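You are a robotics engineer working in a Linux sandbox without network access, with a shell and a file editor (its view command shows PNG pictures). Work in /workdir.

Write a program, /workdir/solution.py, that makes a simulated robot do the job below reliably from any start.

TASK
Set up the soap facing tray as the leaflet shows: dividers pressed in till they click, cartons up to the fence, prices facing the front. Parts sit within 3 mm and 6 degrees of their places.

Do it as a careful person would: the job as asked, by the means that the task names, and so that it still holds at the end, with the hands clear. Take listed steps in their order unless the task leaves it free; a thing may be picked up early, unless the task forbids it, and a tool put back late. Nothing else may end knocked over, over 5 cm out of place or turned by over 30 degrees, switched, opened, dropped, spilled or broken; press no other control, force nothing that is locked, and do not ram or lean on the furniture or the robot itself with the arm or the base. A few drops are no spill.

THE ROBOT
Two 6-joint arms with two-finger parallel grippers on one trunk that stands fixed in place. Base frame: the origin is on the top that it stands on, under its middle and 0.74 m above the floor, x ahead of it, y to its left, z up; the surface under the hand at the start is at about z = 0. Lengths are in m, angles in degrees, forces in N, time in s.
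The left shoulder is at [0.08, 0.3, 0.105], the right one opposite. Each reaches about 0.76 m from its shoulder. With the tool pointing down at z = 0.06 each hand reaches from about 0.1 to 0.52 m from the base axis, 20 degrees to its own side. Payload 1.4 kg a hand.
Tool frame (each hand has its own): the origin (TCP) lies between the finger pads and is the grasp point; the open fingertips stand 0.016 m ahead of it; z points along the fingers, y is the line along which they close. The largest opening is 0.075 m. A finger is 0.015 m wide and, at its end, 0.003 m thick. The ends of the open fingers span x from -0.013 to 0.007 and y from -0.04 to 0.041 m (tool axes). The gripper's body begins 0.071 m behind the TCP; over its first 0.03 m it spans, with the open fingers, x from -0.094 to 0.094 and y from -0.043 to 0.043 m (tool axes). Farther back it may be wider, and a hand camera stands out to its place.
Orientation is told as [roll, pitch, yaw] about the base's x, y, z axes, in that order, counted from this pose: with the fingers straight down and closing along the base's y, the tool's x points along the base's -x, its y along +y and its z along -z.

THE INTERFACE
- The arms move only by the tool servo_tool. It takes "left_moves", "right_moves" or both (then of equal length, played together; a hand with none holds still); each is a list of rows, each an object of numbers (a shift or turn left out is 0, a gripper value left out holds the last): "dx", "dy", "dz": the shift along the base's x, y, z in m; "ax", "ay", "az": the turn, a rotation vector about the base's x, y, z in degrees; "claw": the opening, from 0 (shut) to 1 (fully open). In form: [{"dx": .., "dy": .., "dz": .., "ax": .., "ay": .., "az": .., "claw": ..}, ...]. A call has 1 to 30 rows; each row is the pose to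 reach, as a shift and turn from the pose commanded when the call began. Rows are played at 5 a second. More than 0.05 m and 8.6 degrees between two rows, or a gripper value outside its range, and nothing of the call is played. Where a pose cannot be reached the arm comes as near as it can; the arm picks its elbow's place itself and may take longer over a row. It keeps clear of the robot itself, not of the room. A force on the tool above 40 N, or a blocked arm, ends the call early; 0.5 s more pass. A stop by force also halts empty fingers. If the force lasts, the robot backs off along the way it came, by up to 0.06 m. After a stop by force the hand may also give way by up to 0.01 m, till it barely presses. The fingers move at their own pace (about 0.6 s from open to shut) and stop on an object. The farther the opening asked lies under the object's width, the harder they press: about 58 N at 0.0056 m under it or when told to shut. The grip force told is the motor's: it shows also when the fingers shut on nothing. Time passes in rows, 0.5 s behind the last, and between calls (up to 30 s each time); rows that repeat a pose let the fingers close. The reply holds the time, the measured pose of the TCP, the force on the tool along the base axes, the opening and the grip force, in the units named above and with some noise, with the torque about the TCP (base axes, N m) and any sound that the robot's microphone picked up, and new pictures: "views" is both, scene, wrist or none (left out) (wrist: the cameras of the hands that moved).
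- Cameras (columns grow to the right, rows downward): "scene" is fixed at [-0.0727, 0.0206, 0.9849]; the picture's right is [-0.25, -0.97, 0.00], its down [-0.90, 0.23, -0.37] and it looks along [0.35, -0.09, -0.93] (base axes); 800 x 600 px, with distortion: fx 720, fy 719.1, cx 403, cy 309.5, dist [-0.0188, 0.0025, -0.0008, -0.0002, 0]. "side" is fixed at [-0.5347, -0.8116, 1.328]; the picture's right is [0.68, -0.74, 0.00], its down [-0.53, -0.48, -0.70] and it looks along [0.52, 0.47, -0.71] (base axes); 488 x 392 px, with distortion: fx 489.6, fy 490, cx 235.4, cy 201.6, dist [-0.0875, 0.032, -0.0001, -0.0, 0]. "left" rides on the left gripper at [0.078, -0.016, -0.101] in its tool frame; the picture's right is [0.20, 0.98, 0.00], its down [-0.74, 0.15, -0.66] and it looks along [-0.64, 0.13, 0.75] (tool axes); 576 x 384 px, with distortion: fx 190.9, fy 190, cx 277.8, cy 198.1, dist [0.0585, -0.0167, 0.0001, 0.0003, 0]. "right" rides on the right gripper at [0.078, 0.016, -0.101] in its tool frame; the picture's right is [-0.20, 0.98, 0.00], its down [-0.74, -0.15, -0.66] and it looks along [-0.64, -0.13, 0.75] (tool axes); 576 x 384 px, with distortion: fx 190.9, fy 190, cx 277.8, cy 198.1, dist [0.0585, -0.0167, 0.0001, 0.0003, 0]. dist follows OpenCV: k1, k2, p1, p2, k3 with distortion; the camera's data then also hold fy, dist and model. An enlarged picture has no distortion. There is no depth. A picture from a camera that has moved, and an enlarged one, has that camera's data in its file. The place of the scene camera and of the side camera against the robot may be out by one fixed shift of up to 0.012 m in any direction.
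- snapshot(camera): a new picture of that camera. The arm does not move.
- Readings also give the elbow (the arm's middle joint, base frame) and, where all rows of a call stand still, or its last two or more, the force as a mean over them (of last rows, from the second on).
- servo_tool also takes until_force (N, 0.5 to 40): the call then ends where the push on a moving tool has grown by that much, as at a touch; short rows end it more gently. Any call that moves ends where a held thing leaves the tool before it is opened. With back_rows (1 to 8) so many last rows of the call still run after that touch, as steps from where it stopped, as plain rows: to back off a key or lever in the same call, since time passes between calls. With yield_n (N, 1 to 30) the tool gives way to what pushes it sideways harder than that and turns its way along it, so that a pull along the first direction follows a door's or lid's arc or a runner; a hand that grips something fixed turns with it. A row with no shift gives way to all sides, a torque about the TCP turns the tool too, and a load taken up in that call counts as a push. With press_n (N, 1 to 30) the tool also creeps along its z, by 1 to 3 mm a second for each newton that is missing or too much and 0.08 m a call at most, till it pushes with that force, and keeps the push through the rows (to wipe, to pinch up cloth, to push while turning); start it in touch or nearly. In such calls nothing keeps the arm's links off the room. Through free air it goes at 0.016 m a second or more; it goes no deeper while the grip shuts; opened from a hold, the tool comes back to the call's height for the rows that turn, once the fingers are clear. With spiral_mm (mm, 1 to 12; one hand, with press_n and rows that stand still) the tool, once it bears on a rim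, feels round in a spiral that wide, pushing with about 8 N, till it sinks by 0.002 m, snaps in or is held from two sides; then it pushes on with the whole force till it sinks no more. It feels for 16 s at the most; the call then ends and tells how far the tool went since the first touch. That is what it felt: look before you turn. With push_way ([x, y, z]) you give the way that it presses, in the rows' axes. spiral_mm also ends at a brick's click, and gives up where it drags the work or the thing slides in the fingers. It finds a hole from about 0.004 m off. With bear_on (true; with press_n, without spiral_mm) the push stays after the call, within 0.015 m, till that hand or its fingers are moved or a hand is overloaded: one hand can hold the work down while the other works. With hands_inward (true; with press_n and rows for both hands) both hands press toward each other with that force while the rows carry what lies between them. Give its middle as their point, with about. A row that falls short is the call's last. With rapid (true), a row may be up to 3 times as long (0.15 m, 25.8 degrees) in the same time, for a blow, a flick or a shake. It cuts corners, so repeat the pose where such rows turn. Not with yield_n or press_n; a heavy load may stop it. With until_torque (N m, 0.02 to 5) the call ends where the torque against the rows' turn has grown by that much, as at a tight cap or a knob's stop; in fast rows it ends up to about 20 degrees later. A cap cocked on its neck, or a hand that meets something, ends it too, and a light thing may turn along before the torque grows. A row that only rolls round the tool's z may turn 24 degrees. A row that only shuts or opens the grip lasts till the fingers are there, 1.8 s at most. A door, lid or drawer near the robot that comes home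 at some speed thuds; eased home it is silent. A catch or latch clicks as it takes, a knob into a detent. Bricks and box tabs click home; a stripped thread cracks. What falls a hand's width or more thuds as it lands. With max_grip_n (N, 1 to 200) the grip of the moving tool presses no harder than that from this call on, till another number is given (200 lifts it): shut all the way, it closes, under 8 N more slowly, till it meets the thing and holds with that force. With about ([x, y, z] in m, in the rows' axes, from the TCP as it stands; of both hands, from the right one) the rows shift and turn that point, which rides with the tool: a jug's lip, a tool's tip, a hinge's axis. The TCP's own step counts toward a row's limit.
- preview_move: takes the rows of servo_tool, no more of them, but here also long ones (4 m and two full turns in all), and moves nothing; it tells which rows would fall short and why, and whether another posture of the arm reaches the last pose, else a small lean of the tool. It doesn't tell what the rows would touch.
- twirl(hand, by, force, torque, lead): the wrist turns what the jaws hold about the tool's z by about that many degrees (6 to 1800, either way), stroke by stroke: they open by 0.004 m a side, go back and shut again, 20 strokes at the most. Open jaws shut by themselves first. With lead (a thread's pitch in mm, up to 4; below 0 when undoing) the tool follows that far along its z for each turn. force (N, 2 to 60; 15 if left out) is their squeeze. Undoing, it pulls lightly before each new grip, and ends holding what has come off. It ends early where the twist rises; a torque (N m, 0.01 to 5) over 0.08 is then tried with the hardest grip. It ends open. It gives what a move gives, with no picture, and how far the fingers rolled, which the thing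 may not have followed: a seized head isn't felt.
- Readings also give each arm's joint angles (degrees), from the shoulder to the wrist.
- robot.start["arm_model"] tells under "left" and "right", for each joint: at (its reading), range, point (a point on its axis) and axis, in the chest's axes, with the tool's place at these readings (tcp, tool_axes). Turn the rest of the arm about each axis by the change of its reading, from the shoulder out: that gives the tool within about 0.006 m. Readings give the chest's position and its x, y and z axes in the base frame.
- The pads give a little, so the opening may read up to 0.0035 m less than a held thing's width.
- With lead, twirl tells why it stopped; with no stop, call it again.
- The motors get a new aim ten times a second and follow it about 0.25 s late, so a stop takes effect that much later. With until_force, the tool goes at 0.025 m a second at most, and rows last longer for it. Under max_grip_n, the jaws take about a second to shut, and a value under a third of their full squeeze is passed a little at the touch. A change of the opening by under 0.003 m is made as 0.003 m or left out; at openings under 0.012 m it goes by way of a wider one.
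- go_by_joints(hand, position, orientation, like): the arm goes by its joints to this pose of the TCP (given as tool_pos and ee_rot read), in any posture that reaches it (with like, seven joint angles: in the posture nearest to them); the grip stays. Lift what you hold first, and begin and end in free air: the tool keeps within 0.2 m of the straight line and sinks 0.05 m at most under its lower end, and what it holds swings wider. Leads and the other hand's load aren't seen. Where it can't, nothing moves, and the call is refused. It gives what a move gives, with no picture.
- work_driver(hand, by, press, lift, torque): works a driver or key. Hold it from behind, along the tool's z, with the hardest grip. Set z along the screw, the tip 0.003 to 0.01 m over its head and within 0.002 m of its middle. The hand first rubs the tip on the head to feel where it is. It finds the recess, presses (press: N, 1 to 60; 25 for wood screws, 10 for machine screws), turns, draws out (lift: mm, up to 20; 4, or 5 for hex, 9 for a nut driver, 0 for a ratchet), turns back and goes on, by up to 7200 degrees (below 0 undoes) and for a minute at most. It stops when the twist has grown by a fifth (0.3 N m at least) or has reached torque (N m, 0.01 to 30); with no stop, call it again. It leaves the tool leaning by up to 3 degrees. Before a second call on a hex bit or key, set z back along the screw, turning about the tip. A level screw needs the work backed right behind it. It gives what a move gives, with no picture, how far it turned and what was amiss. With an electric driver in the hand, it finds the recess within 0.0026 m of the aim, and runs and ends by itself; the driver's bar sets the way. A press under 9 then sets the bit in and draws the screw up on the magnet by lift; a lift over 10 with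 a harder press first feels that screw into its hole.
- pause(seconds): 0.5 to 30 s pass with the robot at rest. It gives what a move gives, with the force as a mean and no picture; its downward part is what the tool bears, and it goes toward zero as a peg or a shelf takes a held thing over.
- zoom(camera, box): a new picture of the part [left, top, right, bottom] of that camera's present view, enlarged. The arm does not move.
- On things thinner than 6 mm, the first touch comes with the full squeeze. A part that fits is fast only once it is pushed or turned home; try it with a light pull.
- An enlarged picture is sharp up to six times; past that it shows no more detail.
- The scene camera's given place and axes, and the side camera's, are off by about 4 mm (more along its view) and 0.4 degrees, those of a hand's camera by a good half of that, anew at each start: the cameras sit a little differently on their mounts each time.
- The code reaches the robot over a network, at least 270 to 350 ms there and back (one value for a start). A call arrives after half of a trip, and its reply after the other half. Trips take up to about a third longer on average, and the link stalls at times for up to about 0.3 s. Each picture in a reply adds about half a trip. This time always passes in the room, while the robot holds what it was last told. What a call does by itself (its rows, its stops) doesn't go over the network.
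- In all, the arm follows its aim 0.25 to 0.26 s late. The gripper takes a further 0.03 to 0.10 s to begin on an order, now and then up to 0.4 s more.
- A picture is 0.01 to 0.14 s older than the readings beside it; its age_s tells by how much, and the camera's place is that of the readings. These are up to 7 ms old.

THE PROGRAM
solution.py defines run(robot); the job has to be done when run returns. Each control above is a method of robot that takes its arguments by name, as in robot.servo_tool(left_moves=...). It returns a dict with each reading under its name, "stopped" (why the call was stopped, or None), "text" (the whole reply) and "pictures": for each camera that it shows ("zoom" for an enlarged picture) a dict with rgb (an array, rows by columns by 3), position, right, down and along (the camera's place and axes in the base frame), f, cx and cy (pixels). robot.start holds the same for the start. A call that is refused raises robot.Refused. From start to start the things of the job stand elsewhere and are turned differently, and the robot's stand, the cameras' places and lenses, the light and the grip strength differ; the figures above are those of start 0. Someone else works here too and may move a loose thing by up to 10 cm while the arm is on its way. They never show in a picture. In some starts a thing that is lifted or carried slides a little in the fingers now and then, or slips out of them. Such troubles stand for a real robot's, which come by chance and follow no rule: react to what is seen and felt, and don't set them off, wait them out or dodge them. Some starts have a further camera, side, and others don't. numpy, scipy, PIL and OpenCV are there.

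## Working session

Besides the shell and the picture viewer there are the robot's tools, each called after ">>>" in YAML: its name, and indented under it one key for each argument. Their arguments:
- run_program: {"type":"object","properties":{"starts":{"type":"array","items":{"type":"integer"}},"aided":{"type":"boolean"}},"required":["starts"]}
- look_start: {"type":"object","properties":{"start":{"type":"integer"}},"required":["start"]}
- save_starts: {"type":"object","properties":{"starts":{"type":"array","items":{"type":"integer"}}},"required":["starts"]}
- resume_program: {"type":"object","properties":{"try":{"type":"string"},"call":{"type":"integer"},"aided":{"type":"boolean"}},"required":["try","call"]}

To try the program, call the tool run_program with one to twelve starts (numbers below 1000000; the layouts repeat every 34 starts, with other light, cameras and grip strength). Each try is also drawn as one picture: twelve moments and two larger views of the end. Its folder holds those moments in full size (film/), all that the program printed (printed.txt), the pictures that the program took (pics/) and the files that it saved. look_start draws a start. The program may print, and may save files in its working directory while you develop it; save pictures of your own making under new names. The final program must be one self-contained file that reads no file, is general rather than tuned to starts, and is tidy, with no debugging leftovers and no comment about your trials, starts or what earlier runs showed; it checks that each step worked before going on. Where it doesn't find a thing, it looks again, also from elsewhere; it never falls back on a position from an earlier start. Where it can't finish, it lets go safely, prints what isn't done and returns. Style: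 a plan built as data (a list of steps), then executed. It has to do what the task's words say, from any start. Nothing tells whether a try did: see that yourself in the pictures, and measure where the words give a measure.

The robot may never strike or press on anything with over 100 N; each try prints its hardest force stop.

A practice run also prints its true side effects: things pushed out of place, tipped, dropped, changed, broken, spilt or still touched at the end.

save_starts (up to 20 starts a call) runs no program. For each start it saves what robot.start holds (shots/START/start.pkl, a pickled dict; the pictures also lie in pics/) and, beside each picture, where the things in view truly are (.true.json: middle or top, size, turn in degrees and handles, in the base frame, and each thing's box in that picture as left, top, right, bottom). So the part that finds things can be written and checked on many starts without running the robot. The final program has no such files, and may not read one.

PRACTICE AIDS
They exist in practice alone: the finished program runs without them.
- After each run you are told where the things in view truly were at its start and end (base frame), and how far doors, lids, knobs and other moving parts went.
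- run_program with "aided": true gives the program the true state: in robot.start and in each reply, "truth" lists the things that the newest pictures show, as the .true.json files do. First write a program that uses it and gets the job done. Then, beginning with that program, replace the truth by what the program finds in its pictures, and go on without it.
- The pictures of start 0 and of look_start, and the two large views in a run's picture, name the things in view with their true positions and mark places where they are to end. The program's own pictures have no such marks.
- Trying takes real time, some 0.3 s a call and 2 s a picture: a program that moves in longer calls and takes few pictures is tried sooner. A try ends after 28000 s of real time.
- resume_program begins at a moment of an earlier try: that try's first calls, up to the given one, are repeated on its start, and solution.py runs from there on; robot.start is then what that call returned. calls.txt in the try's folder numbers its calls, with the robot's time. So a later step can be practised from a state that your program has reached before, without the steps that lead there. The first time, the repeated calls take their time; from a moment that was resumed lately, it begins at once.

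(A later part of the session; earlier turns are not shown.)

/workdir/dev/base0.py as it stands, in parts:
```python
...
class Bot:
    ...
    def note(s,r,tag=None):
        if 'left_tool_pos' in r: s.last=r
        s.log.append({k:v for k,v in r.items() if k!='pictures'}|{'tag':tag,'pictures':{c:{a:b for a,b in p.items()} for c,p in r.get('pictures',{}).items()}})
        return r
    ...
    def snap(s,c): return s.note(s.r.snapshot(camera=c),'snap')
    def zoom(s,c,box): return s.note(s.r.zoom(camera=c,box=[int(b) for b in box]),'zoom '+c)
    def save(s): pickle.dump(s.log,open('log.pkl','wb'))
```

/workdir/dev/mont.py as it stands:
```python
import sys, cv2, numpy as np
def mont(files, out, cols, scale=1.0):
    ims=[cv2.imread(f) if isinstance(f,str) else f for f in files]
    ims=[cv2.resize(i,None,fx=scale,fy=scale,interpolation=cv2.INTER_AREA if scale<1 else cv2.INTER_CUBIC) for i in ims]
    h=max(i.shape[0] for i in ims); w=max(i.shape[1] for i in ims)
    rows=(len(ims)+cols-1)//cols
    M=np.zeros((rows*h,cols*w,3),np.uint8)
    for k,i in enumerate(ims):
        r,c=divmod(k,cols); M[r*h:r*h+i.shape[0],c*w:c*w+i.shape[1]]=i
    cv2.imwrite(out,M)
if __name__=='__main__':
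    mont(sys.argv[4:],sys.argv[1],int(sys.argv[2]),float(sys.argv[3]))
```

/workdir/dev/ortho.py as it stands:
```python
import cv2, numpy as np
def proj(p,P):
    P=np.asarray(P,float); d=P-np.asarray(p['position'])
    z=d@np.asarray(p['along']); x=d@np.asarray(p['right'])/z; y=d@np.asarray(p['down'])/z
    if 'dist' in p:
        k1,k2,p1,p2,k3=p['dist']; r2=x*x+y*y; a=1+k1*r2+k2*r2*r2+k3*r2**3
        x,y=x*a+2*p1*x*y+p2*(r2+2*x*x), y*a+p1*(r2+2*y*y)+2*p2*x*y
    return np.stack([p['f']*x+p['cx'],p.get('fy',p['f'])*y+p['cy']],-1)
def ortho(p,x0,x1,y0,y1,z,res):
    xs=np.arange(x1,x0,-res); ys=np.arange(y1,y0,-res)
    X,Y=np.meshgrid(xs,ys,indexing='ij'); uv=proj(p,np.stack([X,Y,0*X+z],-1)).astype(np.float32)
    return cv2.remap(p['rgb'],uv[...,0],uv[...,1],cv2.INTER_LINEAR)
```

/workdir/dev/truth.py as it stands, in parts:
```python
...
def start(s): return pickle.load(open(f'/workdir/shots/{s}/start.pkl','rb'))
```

>>> run_program:
  starts: [0]
  aided: true

```text
start 0: the program ran to its end; ended at 45 s after 41 calls; force stops 0; side effects: none; picture: runs/004_start0/film.png
truly, at the start (base frame, m): facing tray base middle [0.383, -0.022, 0.016], turned -91.0 degrees; pull sled middle [0.429, 0.36, 0.027], turned -77.0 degrees; pull sled middle [0.397, 0.243, 0.027], turned -88.0 degrees; pull sled middle [0.356, 0.18, 0.027], turned 91.0 degrees; front fence middle [0.5, -0.031, 0.023], turned -99.0 degrees; pink price ticket middle [0.212, 0.026, 0.005], turned -92.0 degrees; pink soap carton middle [0.244, -0.172, 0.036], turned -153.0 degrees; pink soap carton middle [0.528, -0.235, 0.036], turned -23.0 degrees; green price ticket middle [0.184, -0.068, 0.005], turned 47.0 degrees; green soap carton middle [0.398, -0.339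, 0.036], turned -81.0 degrees; green soap carton middle [0.347, -0.214, 0.036], turned 16.0 degrees; yellow price ticket middle [0.173, 0.12, 0.005], turned 104.0 degrees; yellow soap carton middle [0.245, -0.304, 0.036], turned 74.0 degrees; yellow soap carton middle [0.443, -0.232, 0.036], turned -61.0 degrees; lane divider middle [0.223, 0.325, 0.033], turned -96.0 degrees; lane divider middle [0.219, 0.286, 0.033], turned -96.0 degrees
truly, at the end (base frame, m): facing tray base middle [0.383, -0.022, 0.016], turned -91.0 degrees; pull sled middle [0.429, 0.36, 0.027], turned -77.0 degrees; pull sled middle [0.397, 0.243, 0.027], turned -88.0 degrees; pull sled middle [0.356, 0.18, 0.027], turned 91.0 degrees; front fence middle [0.5, -0.031, 0.023], turned -99.0 degrees; pink price ticket middle [0.212, 0.026, 0.005], turned -92.0 degrees; pink soap carton middle [0.244, -0.172, 0.036], turned -153.0 degrees; pink soap carton middle [0.528, -0.235, 0.036], turned -23.0 degrees; green price ticket middle [0.184, -0.068, 0.005], turned 47.0 degrees; green soap carton middle [0.398, -0.339, 0.036], turned -81.0 degrees; green soap carton middle [0.347, -0.214, 0.036], turned 16.0 degrees; yellow price ticket middle [0.173, 0.12, 0.005], turned 104.0 degrees; yellow soap carton middle [0.245, -0.304, 0.036], turned 74.0 degrees; yellow soap carton middle [0.443, -0.232, 0.036], turned -61.0 degrees; lane divider middle [0.223, 0.325, 0.033], turned -96.0 degrees; lane divider middle [0.219, 0.286, 0.033], turned -96.0 degrees
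3.7
left err [ 1.2  1.3 -0.4] [ 0.1 -0.3  0. ] F [2.5, -3.3, 0.2] [36.1, 26.7, 0.0, 84.1, 69.0, 90.2, 36.0] None 15.0
times 0.7010679244995117 1.03302001953125
left err [ 0.5  0.2 12.3] [-0.9 -1.8  0.1] F [1.8, -1.9, 3.1] [31.1, 52.9, 0.0, 37.3, 87.8, 90.2, 31.2] None 17.7
left err [-2.   2.  -3.1] [-0.   0.2  0.2] F [1.1, -1.7, 2.1] [31.0, 54.0, 0.0, 39.0, 87.1, 89.9, 31.2] None 19.0
left err [-2.   2.1 -3.2] [-0.   0.2  0.2] F [0.3, -0.2, 2.0] [31.0, 54.1, 0.0, 39.0, 87.1, 89.9, 31.2] None 20.0
times 0.7042315006256104 1.0655796527862549
left err [ 21.7  19.3 -15.7] [ 0.3  0.3 63.8] F [0.9, -1.3, 2.3] [33.0, 54.9, 0.0, 38.0, 87.5, 89.9, 16.8] None 22.4
left err [-2.1  1.  -8.7] [0.8 1.  0. ] F [3.2, -2.9, 1.2] [42.1, 49.8, 0.0, 46.0, 85.5, 90.0, -37.9] None 25.4
left err [-1.7  0.7 -4.5] [0.4 0.5 0.1] F [0.8, 1.1, -1.5] [42.1, 49.2, 0.0, 45.9, 85.6, 89.9, -37.8] None 26.6
times 0.792736291885376 0.8050599098205566
left err [ 2.9 -1.6  5.7] [-0.5 -0.5 -0.7] F [8.6, -8.1, 2.4] [46.4, 33.5, 0.0, 72.3, 73.5, 90.0, -34.3] None 29.2
left err [-0.4  0.1  2.6] [-0.2 -0.2  0. ] F [-0.6, 0.5, 0.1] [46.6, 33.2, 0.0, 73.4, 73.1, 90.1, -33.4] None 30.4
left err [-0.5 -0.3  1.5] [-0.2 -0.3 -0.1] F [3.5, -2.2, 1.4] [46.7, 33.2, 0.0, 73.8, 72.6, 90.1, -33.4] None 31.6
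times 1.259521484375 0.6736760139465332
left err [ 1.  -0.9 -2. ] [ 0.5  0.8 -0.1] F [3.5, -3.7, 0.6] [50.0, 9.2, 0.0, 107.3, 36.1, 119.2, 42.5] None 36.1
left err [-1.   0.4 -0.7] [0.1 0.3 0.1] F [2.5, -2.8, 1.0] [50.2, 8.2, 0.0, 108.3, 35.7, 119.4, 42.7] None 37.4
left err [-0.7  0.7 -0.8] [0.1 0.4 0.1] F [1.1, -0.2, 0.4] [50.1, 8.2, 0.0, 108.2, 35.7, 119.4, 42.7] None 38.6
times 1.160759449005127 0.7545111179351807
left err [-33.5  25.8 -14.3] [ 0.7 -9.4  0.7] F [2.7, -4.4, 0.9] [42.8, 56.0, 0.0, 20.2, 89.8, 103.7, 41.7] None 41.4
left err [-33.   25.  -14.4] [ 0.2 -9.3  0.4] F [-3.9, 3.4, -2.5] [42.6, 55.6, 0.0, 21.1, 89.0, 103.1, 41.4] None 42.5
left err [-31.8  24.3 -11.8] [-0.2 -9.7  0.4] F [-1.0, -1.8, 1.2] [42.6, 55.7, 0.0, 20.5, 89.1, 103.2, 41.4] None 43.5
times 0.9596014022827148 0.8388986587524414
1.82 times; it has an f, cx and cy of its own
dict_keys(['stopped', 'text', '1.82 times; it has an f, cx and cy of its own', 'truth', 'pictures'])
{'position': array([ 0.321 , -0.0423,  0.1968]), 'right': array([-0.1994,  0.9773, -0.0709]), 'down': array([0.4711, 0.1591, 0.8676]), 'along': array([ 0.8592,  0.1396, -0.4922]), 'f': 348.0, 'cx': 277.5, 'cy': 314.6, 'age_s': 0.133, 'rgb': (384, 576, 3)}
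```

```bash
cd /workdir; ls runs; cat runs/*4_start0/printed.txt | cut -c1-400
```

```text
003_start0
004_start0
/workdir/runs/004_start0 2 True
t 0.01610112190246582
left err [  0.8  14.5 -20.9] [-0.4  1.1 -0.1] F [-2.4, 0.2, -3.1] [5.2, 25.3, 0.0, 68.2, 87.6, 89.5, 5.1] None 1.3
time_s: 1.3
left_tool_pos: [0.3908, 0.2645, 0.1491]
left_ee_rot: [-0.4, 1.1, -0.1]
left_contact_force: [-2.4, 0.2, -3.1]
left_torque: [-0.06, -0.02, -0.04]
left_gripper_width: 0.075
left_grip_force: 0.0
left_joint angles: [5.2, 25.3, 0.0, 68.2, 87.6, 89.5, 5.1]
left_elbow: [0.1918, 0.2881, 0.344]
left hand out of reach, approached as far as the arm can: row 3 (row 3: joint 4 at its end (1 is at the shoulder); short by 0.02 m and 0.0 degrees)
right_tool_pos: [0.398, -0.295, 0.119]
right_ee_rot: [0.5, 1.6, 0.0]
right_contact_force: [0.5, 0.5, -1.1]
right_torque: [0.0, -0.01, 0.03]
right_gripper_width: 0.075
right_grip_force: 0.1
right_joint angles: [0.5, 26.3, 0.0, 73.7, 81.6, 89.5, 0.6]
right_elbow: [0.1969, -0.2992, 0.342]
left joints allow a turn about the tool's z of: [130.0, -110.0]
chest position: [-0.0, -0.0001, 0.1051]
chest axes: [[1.0, 0.0, 0.0], [0.0, 1.0, 0.0], [0.0, 0.0, 1.0]]
dict_keys(['stopped', 'text', 'time_s', 'left_tool_pos', 'left_ee_rot', 'left_contact_force', 'left_torque', 'left_gripper_width', 'left_grip_force', 'left_joint angles', 'left_elbow', 'left hand out of reach, approached as far as the arm can', 'right_tool_pos', 'right_ee_rot', 'right_contact_force', 'right_torque', 'right_gripper_width', 'right_grip_force', 'right_joint angles', 'right_elbow', "l
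left err [  7.2 213.   -5.6] [-0.6 -0.3 -0. ] F [-2.7, 1.7, -2.0] [12.9, 25.3, 0.0, 66.8, 87.5, 89.5, 12.9] None 2.5
left err [  4.4 177.9  -6.3] [-0.8 -0.5 -0.2] F [-5.9, 2.0, -3.4] [18.1, 26.7, 0.0, 64.8, 87.8, 89.4, 17.9] None 3.7
left err [  2.3 159.8  -7.4] [-0.9 -0.6  0.1] F [-5.7, 1.8, -3.0] [20.6, 27.6, 0.0, 63.8, 87.8, 89.3, 20.7] None 4.8
times 0.7944450378417969 1.0170536041259766
left err [ 0.3 19.4  8.6] [-0.5 -0.2 -0.1] F [-9.4, 7.7, -4.5] [37.5, 46.4, 0.0, 45.5, 87.6, 89.7, 37.4] None 7.8
left err [-0.4 10.2  3.5] [-0.5 -0.2 -0.1] F [-3.0, 3.3, -1.3] [38.4, 48.1, 0.0, 43.6, 87.8, 89.7, 38.3] None 8.8
left err [-1.   6.9  2.6] [-0.2 -0.8  0.2] F [-4.6, 3.9, -0.8] [39.0, 48.1, 0.0, 43.7, 87.5, 90.3, 39.2] None 9.8
times 0.7860758304595947 0.974545955657959
left err [ 0.4 -3.8 -8.4] [0.9 0.7 0.2] F [4.0, -3.4, 2.1] [36.7, 28.6, 0.0, 83.3, 69.2, 90.3, 37.0] None 12.4
left err [-0.4 -0.7 -1.3] [ 0.2 -0.2 -0.2] F [3.7, -3.4, -0.1] [36.4, 26.8, 0.0, 84.1, 69.0, 90.3, 36.3] None 13.7
left err [ 1.2  1.3 -0.4] [ 0.1 -0.3  0. ] F [2.5, -3.3, 0.2] [36.1, 26.7, 0.0, 84.1, 69.0, 90.2, 36.0] None 15.0
times 0.7010679244995117 1.03302001953125
left err [ 0.5  0.2 12.3] [-0.9 -1.8  0.1] F [1.8, -1.9, 3.1] [31.1, 52.9, 0.0, 37.3, 87.8, 90.2, 31.2] None 17.7
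left err [-2.   2.  -3.1] [-0.   0.2  0.2] F [1.1, -1.7, 2.1] [31.0, 54.0, 0.0, 39.0, 87.1, 89.9, 31.2] None 19.0
left err [-2.   2.1 -3.2] [-0.   0.2  0.2] F [0.3, -0.2, 2.0] [31.0, 54.1, 0.0, 39.0, 87.1, 89.9, 31.2] None 20.0
times 0.7042315006256104 1.0655796527862549
left err [ 21.7  19.3 -15.7] [ 0.3  0.3 63.8] F [0.9, -1.3, 2.3] [33.0, 54.9, 0.0, 38.0, 87.5, 89.9, 16.8] None 22.4
left err [-2.1  1.  -8.7] [0.8 1.  0. ] F [3.2, -2.9, 1.2] [42.1, 49.8, 0.0, 46.0, 85.5, 90.0, -37.9] None 25.4
left err [-1.7  0.7 -4.5] [0.4 0.5 0.1] F [0.8, 1.1, -1.5] [42.1, 49.2, 0.0, 45.9, 85.6, 89.9, -37.8] None 26.6
times 0.792736291885376 0.8050599098205566
left err [ 2.9 -1.6  5.7] [-0.5 -0.5 -0.7] F [8.6, -8.1, 2.4] [46.4, 33.5, 0.0, 72.3, 73.5, 90.0, -34.3] None 29.2
left err [-0.4  0.1  2.6] [-0.2 -0.2  0. ] F [-0.6, 0.5, 0.1] [46.6, 33.2, 0.0, 73.4, 73.1, 90.1, -33.4] None 30.4
left err [-0.5 -0.3  1.5] [-0.2 -0.3 -0.1] F [3.5, -2.2, 1.4] [46.7, 33.2, 0.0, 73.8, 72.6, 90.1, -33.4] None 31.6
times 1.259521484375 0.6736760139465332
left err [ 1.  -0.9 -2. ] [ 0.5  0.8 -0.1] F [3.5, -3.7, 0.6] [50.0, 9.2, 0.0, 107.3, 36.1, 119.2, 42.5] None 36.1
left err [-1.   0.4 -0.7] [0.1 0.3 0.1] F [2.5, -2.8, 1.0] [50.2, 8.2, 0.0, 108.3, 35.7, 119.4, 42.7] None 37.4
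left err [-0.7  0.7 -0.8] [0.1 0.4 0.1] F [1.1, -0.2, 0.4] [50.1, 8.2, 0.0, 108.2, 35.7, 119.4, 42.7] None 38.6
times 1.160759449005127 0.7545111179351807
left err [-33.5  25.8 -14.3] [ 0.7 -9.4  0.7] F [2.7, -4.4, 0.9] [42.8, 56.0, 0.0, 20.2, 89.8, 103.7, 41.7] None 41.4
left err [-33.   25.  -14.4] [ 0.2 -9.3  0.4] F [-3.9, 3.4, -2.5] [42.6, 55.6, 0.0, 21.1, 89.0, 103.1, 41.4] None 42.5
left err [-31.8  24.3 -11.8] [-0.2 -9.7  0.4] F [-1.0, -1.8, 1.2] [42.6, 55.7, 0.0, 20.5, 89.1, 103.2, 41.4] None 43.5
times 0.9596014022827148 0.8388986587524414
1.82 times; it has an f, cx and cy of its own
dict_keys(['stopped', 'text', '1.82 times; it has an f, cx and cy of its own', 'truth', 'pictures'])
{'position': array([ 0.321 , -0.0423,  0.1968]), 'right': array([-0.1994,  0.9773, -0.0709]), 'down': array([0.4711, 0.1591, 0.8676]), 'along': array([ 0.8592,  0.1396, -0.4922]), 'f': 348.0, 'cx': 277.5, 'cy': 314.6, 'age_s': 0.133, 'rgb': (384, 576, 3)}
```

```bash
cd /workdir; P=runs/004_start0/pics; ls $P | grep png | tr '\n' ' '; python3 dev/mont.py v/a.png 3 0.92 $(ls $P/*_left.png | tail -8); python3 dev/mont.py v/b.png 3 0.92 $P/*_zoom.png
```

```text
000_left.png 000_right.png 000_scene.png 000_side.png 005_left.png 007_zoom.png 011_left.png 013_zoom.png 017_left.png 019_zoom.png 023_left.png 025_zoom.png 030_left.png 031_zoom.png 036_left.png 037_zoom.png 042_left.png 043_zoom.png 048_left.png 049_zoom.png 
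```

View /workdir/v/a.png

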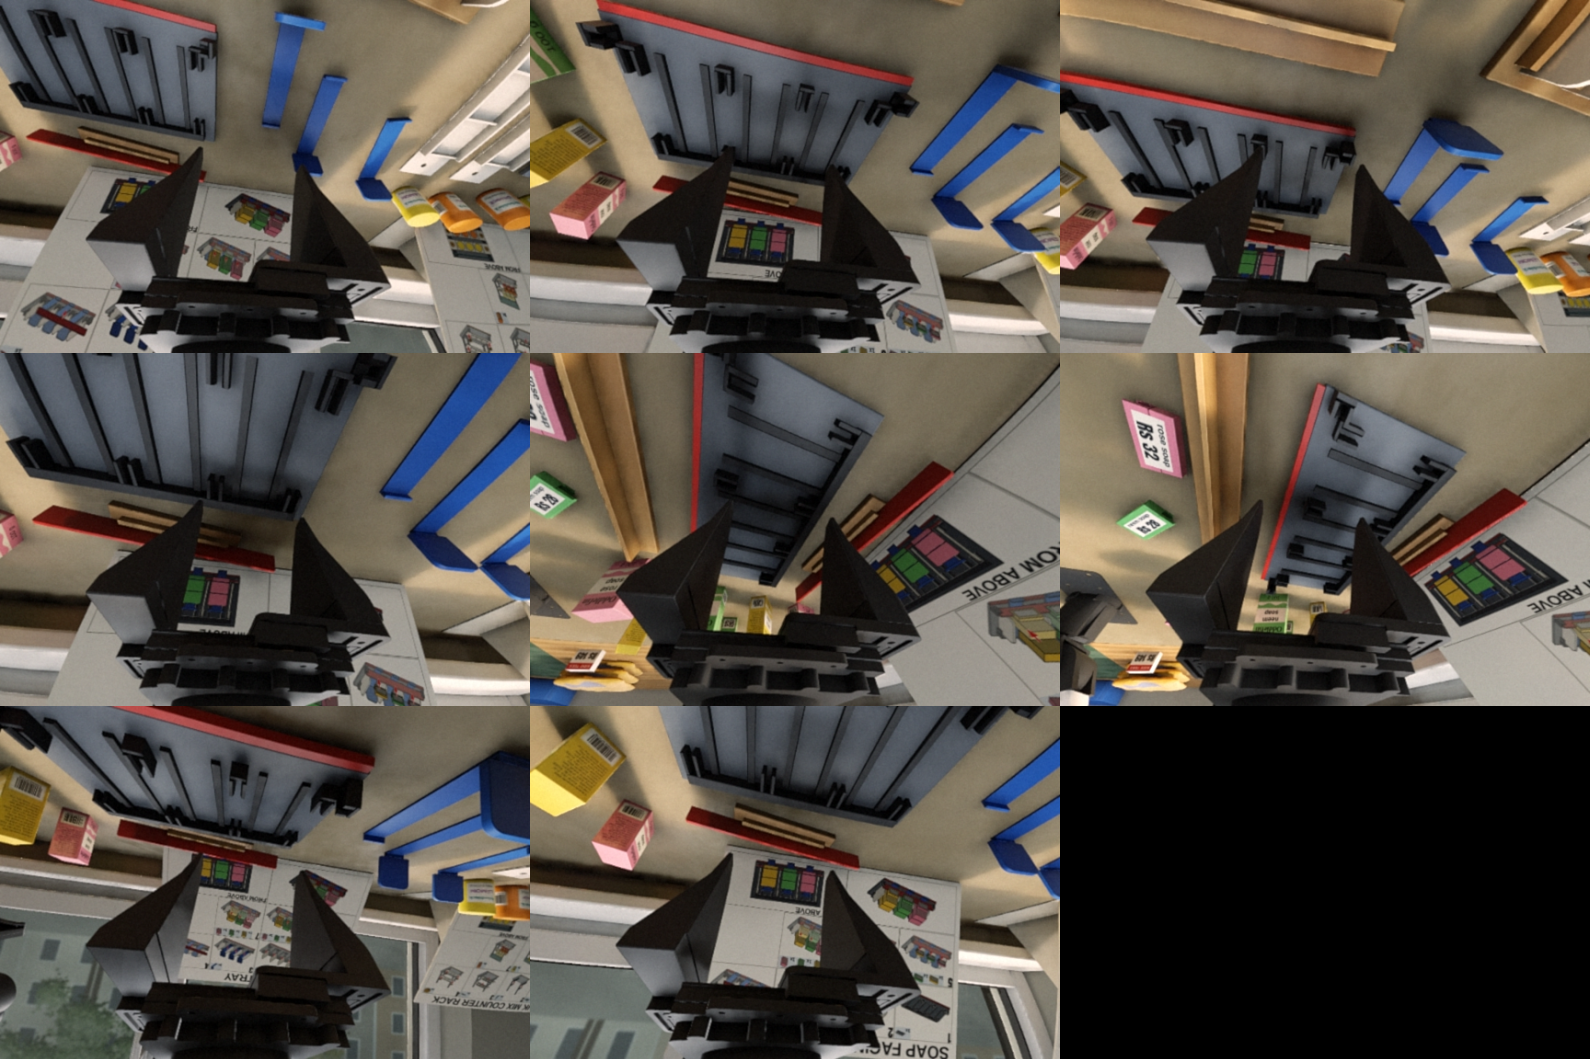

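View /workdir/v/b.png

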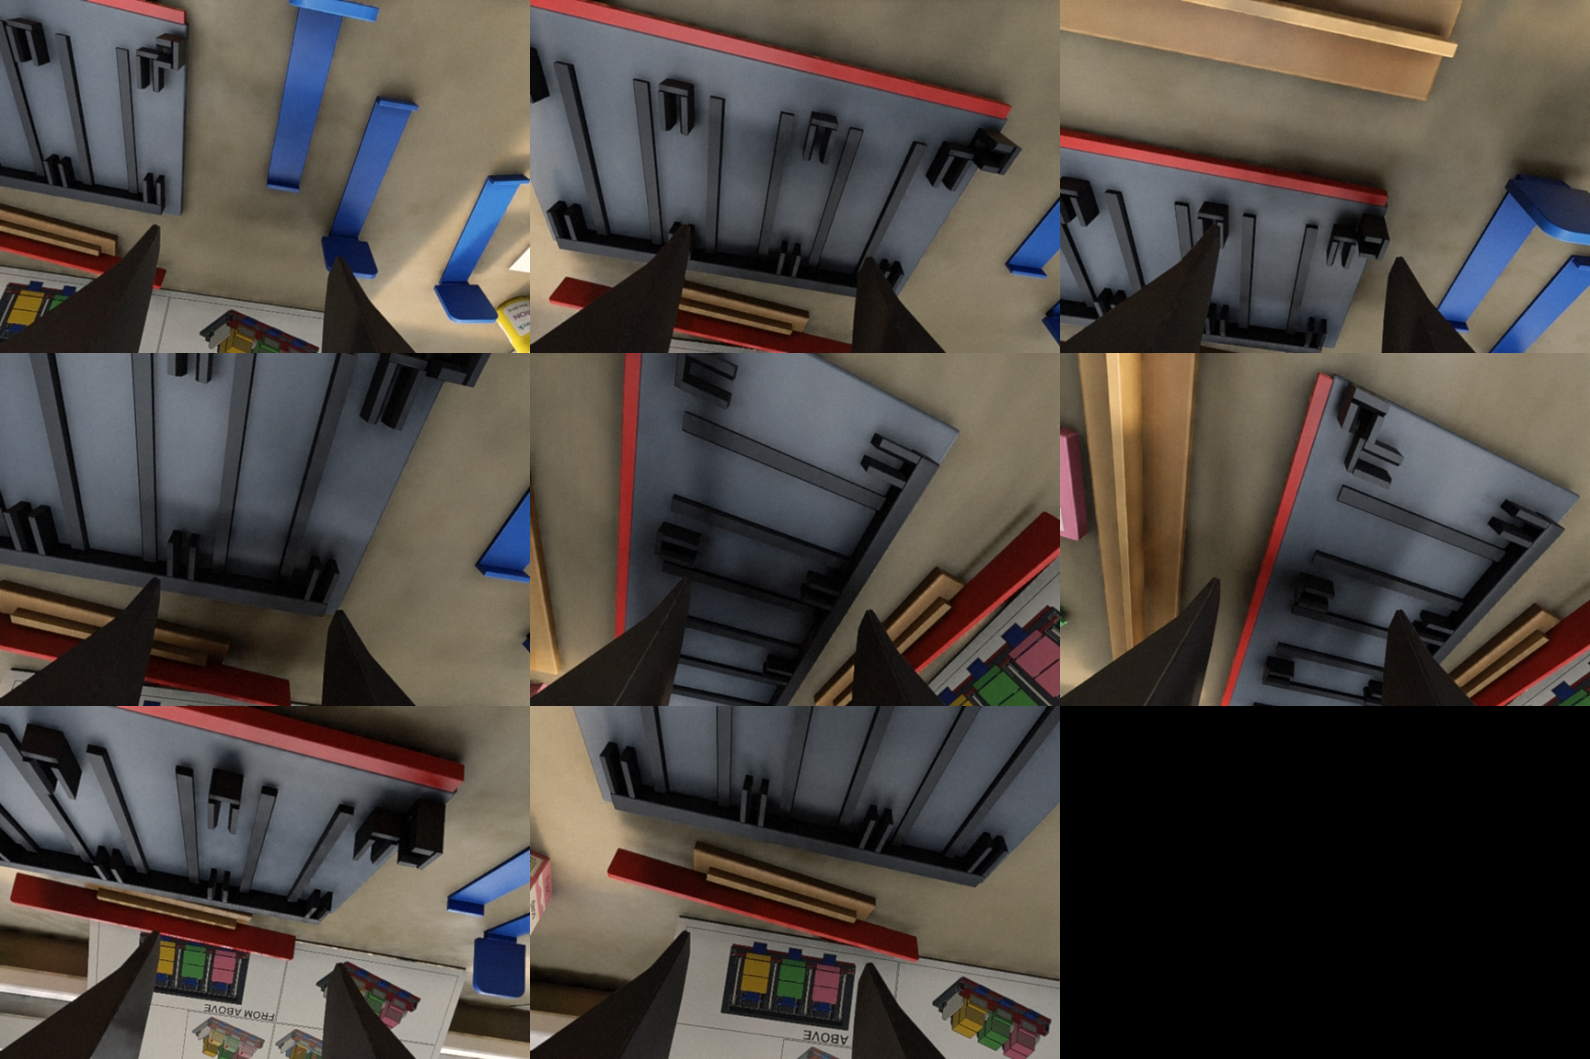

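```bash
cd /workdir; cat dev/base0.py dev/ortho.py > solution.py; cat >> solution.py <<'E'
def run(robot):
    b=Bot(robot); sc=robot.start['pictures']['scene']
    T=robot.start['truth']
    if isinstance(T,dict): T=T['things']
    def z(P,half):
        P=np.array(P); u,v=proj(sc,P); w=max(67,half*sc['f']/np.linalg.norm(P-sc['position']))
        try: b.zoom('scene',[max(0,u-w),max(0,v-w*.75),min(800,u+w),min(600,v+w*.75)])
        except Exception as e: print(e)
    tray=[t for t in T if 'base' in t['name']][0]; c=np.array(tray['centre'])
    sg=1
    # park the arms to the sides
    for h,s in (('left',1),('right',-1)):
        b.note(robot.go_by_joints(hand=h,position=[0.2,s*0.55,0.16],orientation=[0,-15,s*55]))
    b.snap('scene')
    z(c,0.16)
    for dy in (0.07,0,-0.07): z(c+[0,dy,0],0.06)
    for t in T:
        if 'fence' in t['name']: z(t['centre'],0.14)
    for n in ('sled','divider','ticket'):
        for t in [t for t in T if n in t['name']][-2:]: z(np.array(t['centre'])+([0,-0.04,0] if n=='divider' else 0),0.07)
    z([0.265,c[1],0],0.14)
    z([0.59,c[1],0.04],0.07)
    b.save()
E
```

```text
(no output)
```

>>> run_program:
  starts: [4,11,7,10]
  aided: true

```text
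start 4: the program ran to its end; ended at 11 s after 16 calls; force stops 0; side effects: none; picture: runs/005_start4/film.png
truly, at the start (base frame, m): facing tray base middle [0.392, -0.012, 0.016], turned -91.0 degrees; pull sled middle [0.465, 0.344, 0.027], turned -118.0 degrees; pull sled middle [0.449, 0.254, 0.027], turned -94.0 degrees; pull sled middle [0.411, 0.169, 0.027], turned -98.0 degrees; front fence middle [0.504, -0.002, 0.023], turned -92.0 degrees; pink price ticket middle [0.197, 0.091, 0.005], turned -122.0 degrees; pink soap carton middle [0.199, -0.177, 0.036], turned -94.0 degrees; pink soap carton middle [0.456, -0.232, 0.036], turned -155.0 degrees; green price ticket middle [0.309, -0.161, 0.005], turned -5.0 degrees; green soap carton middle [0.253, -0.207, 0.036], turned -80.0 degrees; green soap carton middle [0.35, -0.224, 0.036], turned -90.0 degrees; yellow price ticket middle [0.245, 0.133, 0.005], turned 15.0 degrees; yellow soap carton middle [0.331, -0.316, 0.036], turned 33.0 degrees; yellow soap carton middle [0.581, -0.24, 0.036], turned -49.0 degrees; lane divider middle [0.211, 0.326, 0.033], turned -71.0 degrees; lane divider middle [0.224, 0.288, 0.033], turned -71.0 degrees
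truly, at the end (base frame, m): facing tray base middle [0.392, -0.012, 0.016], turned -91.0 degrees; pull sled middle [0.465, 0.344, 0.027], turned -118.0 degrees; pull sled middle [0.449, 0.254, 0.027], turned -94.0 degrees; pull sled middle [0.411, 0.169, 0.027], turned -98.0 degrees; front fence middle [0.504, -0.002, 0.023], turned -92.0 degrees; pink price ticket middle [0.197, 0.091, 0.005], turned -122.0 degrees; pink soap carton middle [0.199, -0.177, 0.036], turned -94.0 degrees; pink soap carton middle [0.456, -0.232, 0.036], turned -155.0 degrees; green price ticket middle [0.309, -0.161, 0.005], turned -5.0 degrees; green soap carton middle [0.253, -0.207, 0.036], turned -80.0 degrees; green soap carton middle [0.35, -0.224, 0.036], turned -90.0 degrees; yellow price ticket middle [0.245, 0.133, 0.005], turned 15.0 degrees; yellow soap carton middle [0.331, -0.316, 0.036], turned 33.0 degrees; yellow soap carton middle [0.581, -0.24, 0.036], turned -49.0 degrees; lane divider middle [0.211, 0.326, 0.033], turned -71.0 degrees; lane divider middle [0.224, 0.288, 0.033], turned -71.0 degrees

start 11: the program ran to its end; ended at 11 s after 16 calls; force stops 0; side effects: none; picture: runs/005_start11/film.png
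truly, at the start (base frame, m): facing tray base middle [0.396, 0.108, 0.016], turned -92.0 degrees; pull sled middle [0.473, 0.431, 0.027], turned -80.0 degrees; pull sled middle [0.461, 0.351, 0.027], turned -104.0 degrees; pull sled middle [0.454, 0.28, 0.027], turned -90.0 degrees; front fence middle [0.511, 0.108, 0.023], turned -88.0 degrees; pink price ticket middle [0.203, 0.323, 0.005], turned -93.0 degrees; pink soap carton middle [0.289, -0.089, 0.036], turned -97.0 degrees; pink soap carton middle [0.494, -0.114, 0.036], turned -88.0 degrees; green price ticket middle [0.33, -0.257, 0.005], turned -54.0 degrees; green soap carton middle [0.393, -0.213, 0.036], turned 156.0 degrees; green soap carton middle [0.424, -0.112, 0.036], turned -92.0 degrees; yellow price ticket middle [0.18, 0.022, 0.005], turned -95.0 degrees; yellow soap carton middle [0.21, -0.206, 0.036], turned -66.0 degrees; yellow soap carton middle [0.353, -0.115, 0.036], turned -91.0 degrees; lane divider middle [0.309, 0.419, 0.033], turned -93.0 degrees; lane divider middle [0.307, 0.379, 0.033], turned -93.0 degrees
truly, at the end (base frame, m): facing tray base middle [0.396, 0.108, 0.016], turned -92.0 degrees; pull sled middle [0.473, 0.431, 0.027], turned -80.0 degrees; pull sled middle [0.461, 0.351, 0.027], turned -104.0 degrees; pull sled middle [0.454, 0.28, 0.027], turned -90.0 degrees; front fence middle [0.511, 0.108, 0.023], turned -88.0 degrees; pink price ticket middle [0.203, 0.323, 0.005], turned -93.0 degrees; pink soap carton middle [0.289, -0.089, 0.036], turned -97.0 degrees; pink soap carton middle [0.494, -0.114, 0.036], turned -88.0 degrees; green price ticket middle [0.33, -0.257, 0.005], turned -54.0 degrees; green soap carton middle [0.393, -0.213, 0.036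], turned 156.0 degrees; green soap carton middle [0.424, -0.112, 0.036], turned -92.0 degrees; yellow price ticket middle [0.18, 0.022, 0.005], turned -95.0 degrees; yellow soap carton middle [0.21, -0.206, 0.036], turned -66.0 degrees; yellow soap carton middle [0.353, -0.115, 0.036], turned -91.0 degrees; lane divider middle [0.309, 0.419, 0.033], turned -93.0 degrees; lane divider middle [0.307, 0.379, 0.033], turned -93.0 degrees

start 7: the program ran to its end; ended at 11 s after 16 calls; force stops 0; side effects: none; picture: runs/005_start7/film.png
truly, at the start (base frame, m): facing tray base middle [0.372, -0.204, 0.016], turned 83.0 degrees; pull sled middle [0.425, 0.155, 0.027], turned 102.0 degrees; pull sled middle [0.434, 0.056, 0.027], turned -83.0 degrees; pull sled middle [0.41, -0.028, 0.027], turned -97.0 degrees; front fence middle [0.494, -0.187, 0.023], turned -90.0 degrees; pink price ticket middle [0.292, -0.354, 0.005], turned 11.0 degrees; pink soap carton middle [0.161, -0.345, 0.036], turned -105.0 degrees; pink soap carton middle [0.429, -0.388, 0.036], turned -91.0 degrees; green price ticket middle [0.232, -0.065, 0.005], turned 160.0 degrees; green soap carton middle [0.334, -0.495, 0.036], turned -88.0 degrees; green soap carton middle [0.356, -0.407, 0.036], turned -97.0 degrees; yellow price ticket middle [0.165, -0.173, 0.005], turned 168.0 degrees; yellow soap carton middle [0.169, -0.472, 0.036], turned -70.0 degrees; yellow soap carton middle [0.513, -0.379, 0.036], turned -102.0 degrees; lane divider middle [0.213, 0.112, 0.033], turned -89.0 degrees; lane divider middle [0.213, 0.072, 0.033], turned -89.0 degrees
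truly, at the end (base frame, m): facing tray base middle [0.372, -0.204, 0.016], turned 83.0 degrees; pull sled middle [0.425, 0.155, 0.027], turned 102.0 degrees; pull sled middle [0.434, 0.056, 0.027], turned -83.0 degrees; pull sled middle [0.41, -0.028, 0.027], turned -97.0 degrees; front fence middle [0.494, -0.187, 0.023], turned -90.0 degrees; pink price ticket middle [0.292, -0.354, 0.005], turned 11.0 degrees; pink soap carton middle [0.161, -0.345, 0.036], turned -105.0 degrees; pink soap carton middle [0.429, -0.388, 0.036], turned -91.0 degrees; green price ticket middle [0.232, -0.065, 0.005], turned 160.0 degrees; green soap carton middle [0.334, -0.495, 0.036], turned -88.0 degrees; green soap carton middle [0.356, -0.407, 0.036], turned -97.0 degrees; yellow price ticket middle [0.165, -0.173, 0.005], turned 168.0 degrees; yellow soap carton middle [0.169, -0.472, 0.036], turned -70.0 degrees; yellow soap carton middle [0.513, -0.379, 0.036], turned -102.0 degrees; lane divider middle [0.213, 0.112, 0.033], turned -89.0 degrees; lane divider middle [0.213, 0.072, 0.033], turned -89.0 degrees

start 10: the program ran to its end; ended at 10 s after 16 calls; force stops 0; side effects: none; picture: runs/005_start10/film.png
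truly, at the start (base frame, m): facing tray base middle [0.378, -0.028, 0.016], turned -90.0 degrees; pull sled middle [0.504, 0.358, 0.027], turned 174.0 degrees; pull sled middle [0.467, 0.243, 0.027], turned -87.0 degrees; pull sled middle [0.448, 0.164, 0.027], turned -84.0 degrees; front fence middle [0.496, -0.024, 0.023], turned -85.0 degrees; pink price ticket middle [0.237, -0.267, 0.005], turned 90.0 degrees; pink soap carton middle [0.23, -0.176, 0.036], turned 88.0 degrees; pink soap carton middle [0.456, -0.231, 0.036], turned -91.0 degrees; green price ticket middle [0.175, 0.204, 0.005], turned 165.0 degrees; green soap carton middle [0.377, -0.311, 0.036], turned -99.0 degrees; green soap carton middle [0.322, -0.203, 0.036], turned -69.0 degrees; yellow price ticket middle [0.385, 0.233, 0.005], turned -89.0 degrees; yellow soap carton middle [0.293, -0.319, 0.036], turned -66.0 degrees; yellow soap carton middle [0.481, -0.327, 0.036], turned -116.0 degrees; lane divider middle [0.289, 0.32, 0.033], turned -92.0 degrees; lane divider middle [0.288, 0.28, 0.033], turned -92.0 degrees
truly, at the end (base frame, m): facing tray base middle [0.378, -0.028, 0.016], turned -90.0 degrees; pull sled middle [0.504, 0.358, 0.027], turned 174.0 degrees; pull sled middle [0.467, 0.243, 0.027], turned -87.0 degrees; pull sled middle [0.448, 0.164, 0.027], turned -84.0 degrees; front fence middle [0.496, -0.024, 0.023], turned -85.0 degrees; pink price ticket middle [0.237, -0.267, 0.005], turned 90.0 degrees; pink soap carton middle [0.23, -0.176, 0.036], turned 88.0 degrees; pink soap carton middle [0.456, -0.231, 0.036], turned -91.0 degrees; green price ticket middle [0.175, 0.204, 0.005], turned 165.0 degrees; green soap carton middle [0.377, -0.311, 0.036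], turned -99.0 degrees; green soap carton middle [0.322, -0.203, 0.036], turned -69.0 degrees; yellow price ticket middle [0.385, 0.233, 0.005], turned -89.0 degrees; yellow soap carton middle [0.293, -0.319, 0.036], turned -66.0 degrees; yellow soap carton middle [0.481, -0.327, 0.036], turned -116.0 degrees; lane divider middle [0.289, 0.32, 0.033], turned -92.0 degrees; lane divider middle [0.288, 0.28, 0.033], turned -92.0 degrees
```

```bash
cd /workdir; ls runs; cat runs/*_start4/printed.txt | cut -c1-400; ls -l --time-style=full-iso runs/*/log.pkl
```

```text
003_start0
004_start0
005_start10
005_start11
005_start4
005_start7
-rw-r--r-- 1 agent agent 10771915 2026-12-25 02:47:45.066964015 +0000 runs/004_start0/log.pkl
-rw-r--r-- 1 agent agent 20271499 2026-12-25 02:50:01.750969780 +0000 runs/005_start10/log.pkl
-rw-r--r-- 1 agent agent 20271496 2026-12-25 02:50:03.206969841 +0000 runs/005_start11/log.pkl
-rw-r--r-- 1 agent agent 20271496 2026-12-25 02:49:58.298969634 +0000 runs/005_start4/log.pkl
-rw-r--r-- 1 agent agent 20271496 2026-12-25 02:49:56.734969568 +0000 runs/005_start7/log.pkl
```

```bash
cd /workdir; df -h . | tail -1; cat > dev/lg.py <<'E'
import pickle,numpy as np,cv2
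def pics(run):
    L=pickle.load(open(f'/workdir/runs/{run}/log.pkl','rb'))
    return [p for r in L for p in r['pictures'].values()]
E
python3 - <<'E'
import sys; sys.path.insert(0,'dev')
from lg import *; from mont import mont
P=pics('005_start4'); Q=pics('005_start11')
mont([p['rgb'][...,::-1] for p in (P[2],P[4],Q[2],Q[4])],'v/a.png',2)
R=pics('005_start7')
mont([p['rgb'][...,::-1] for p in (R[2],Q[6],Q[10],Q[11])],'v/b.png',2)
E
```

```text
/dev/vda        252G  1.7G   80G   3% /
```

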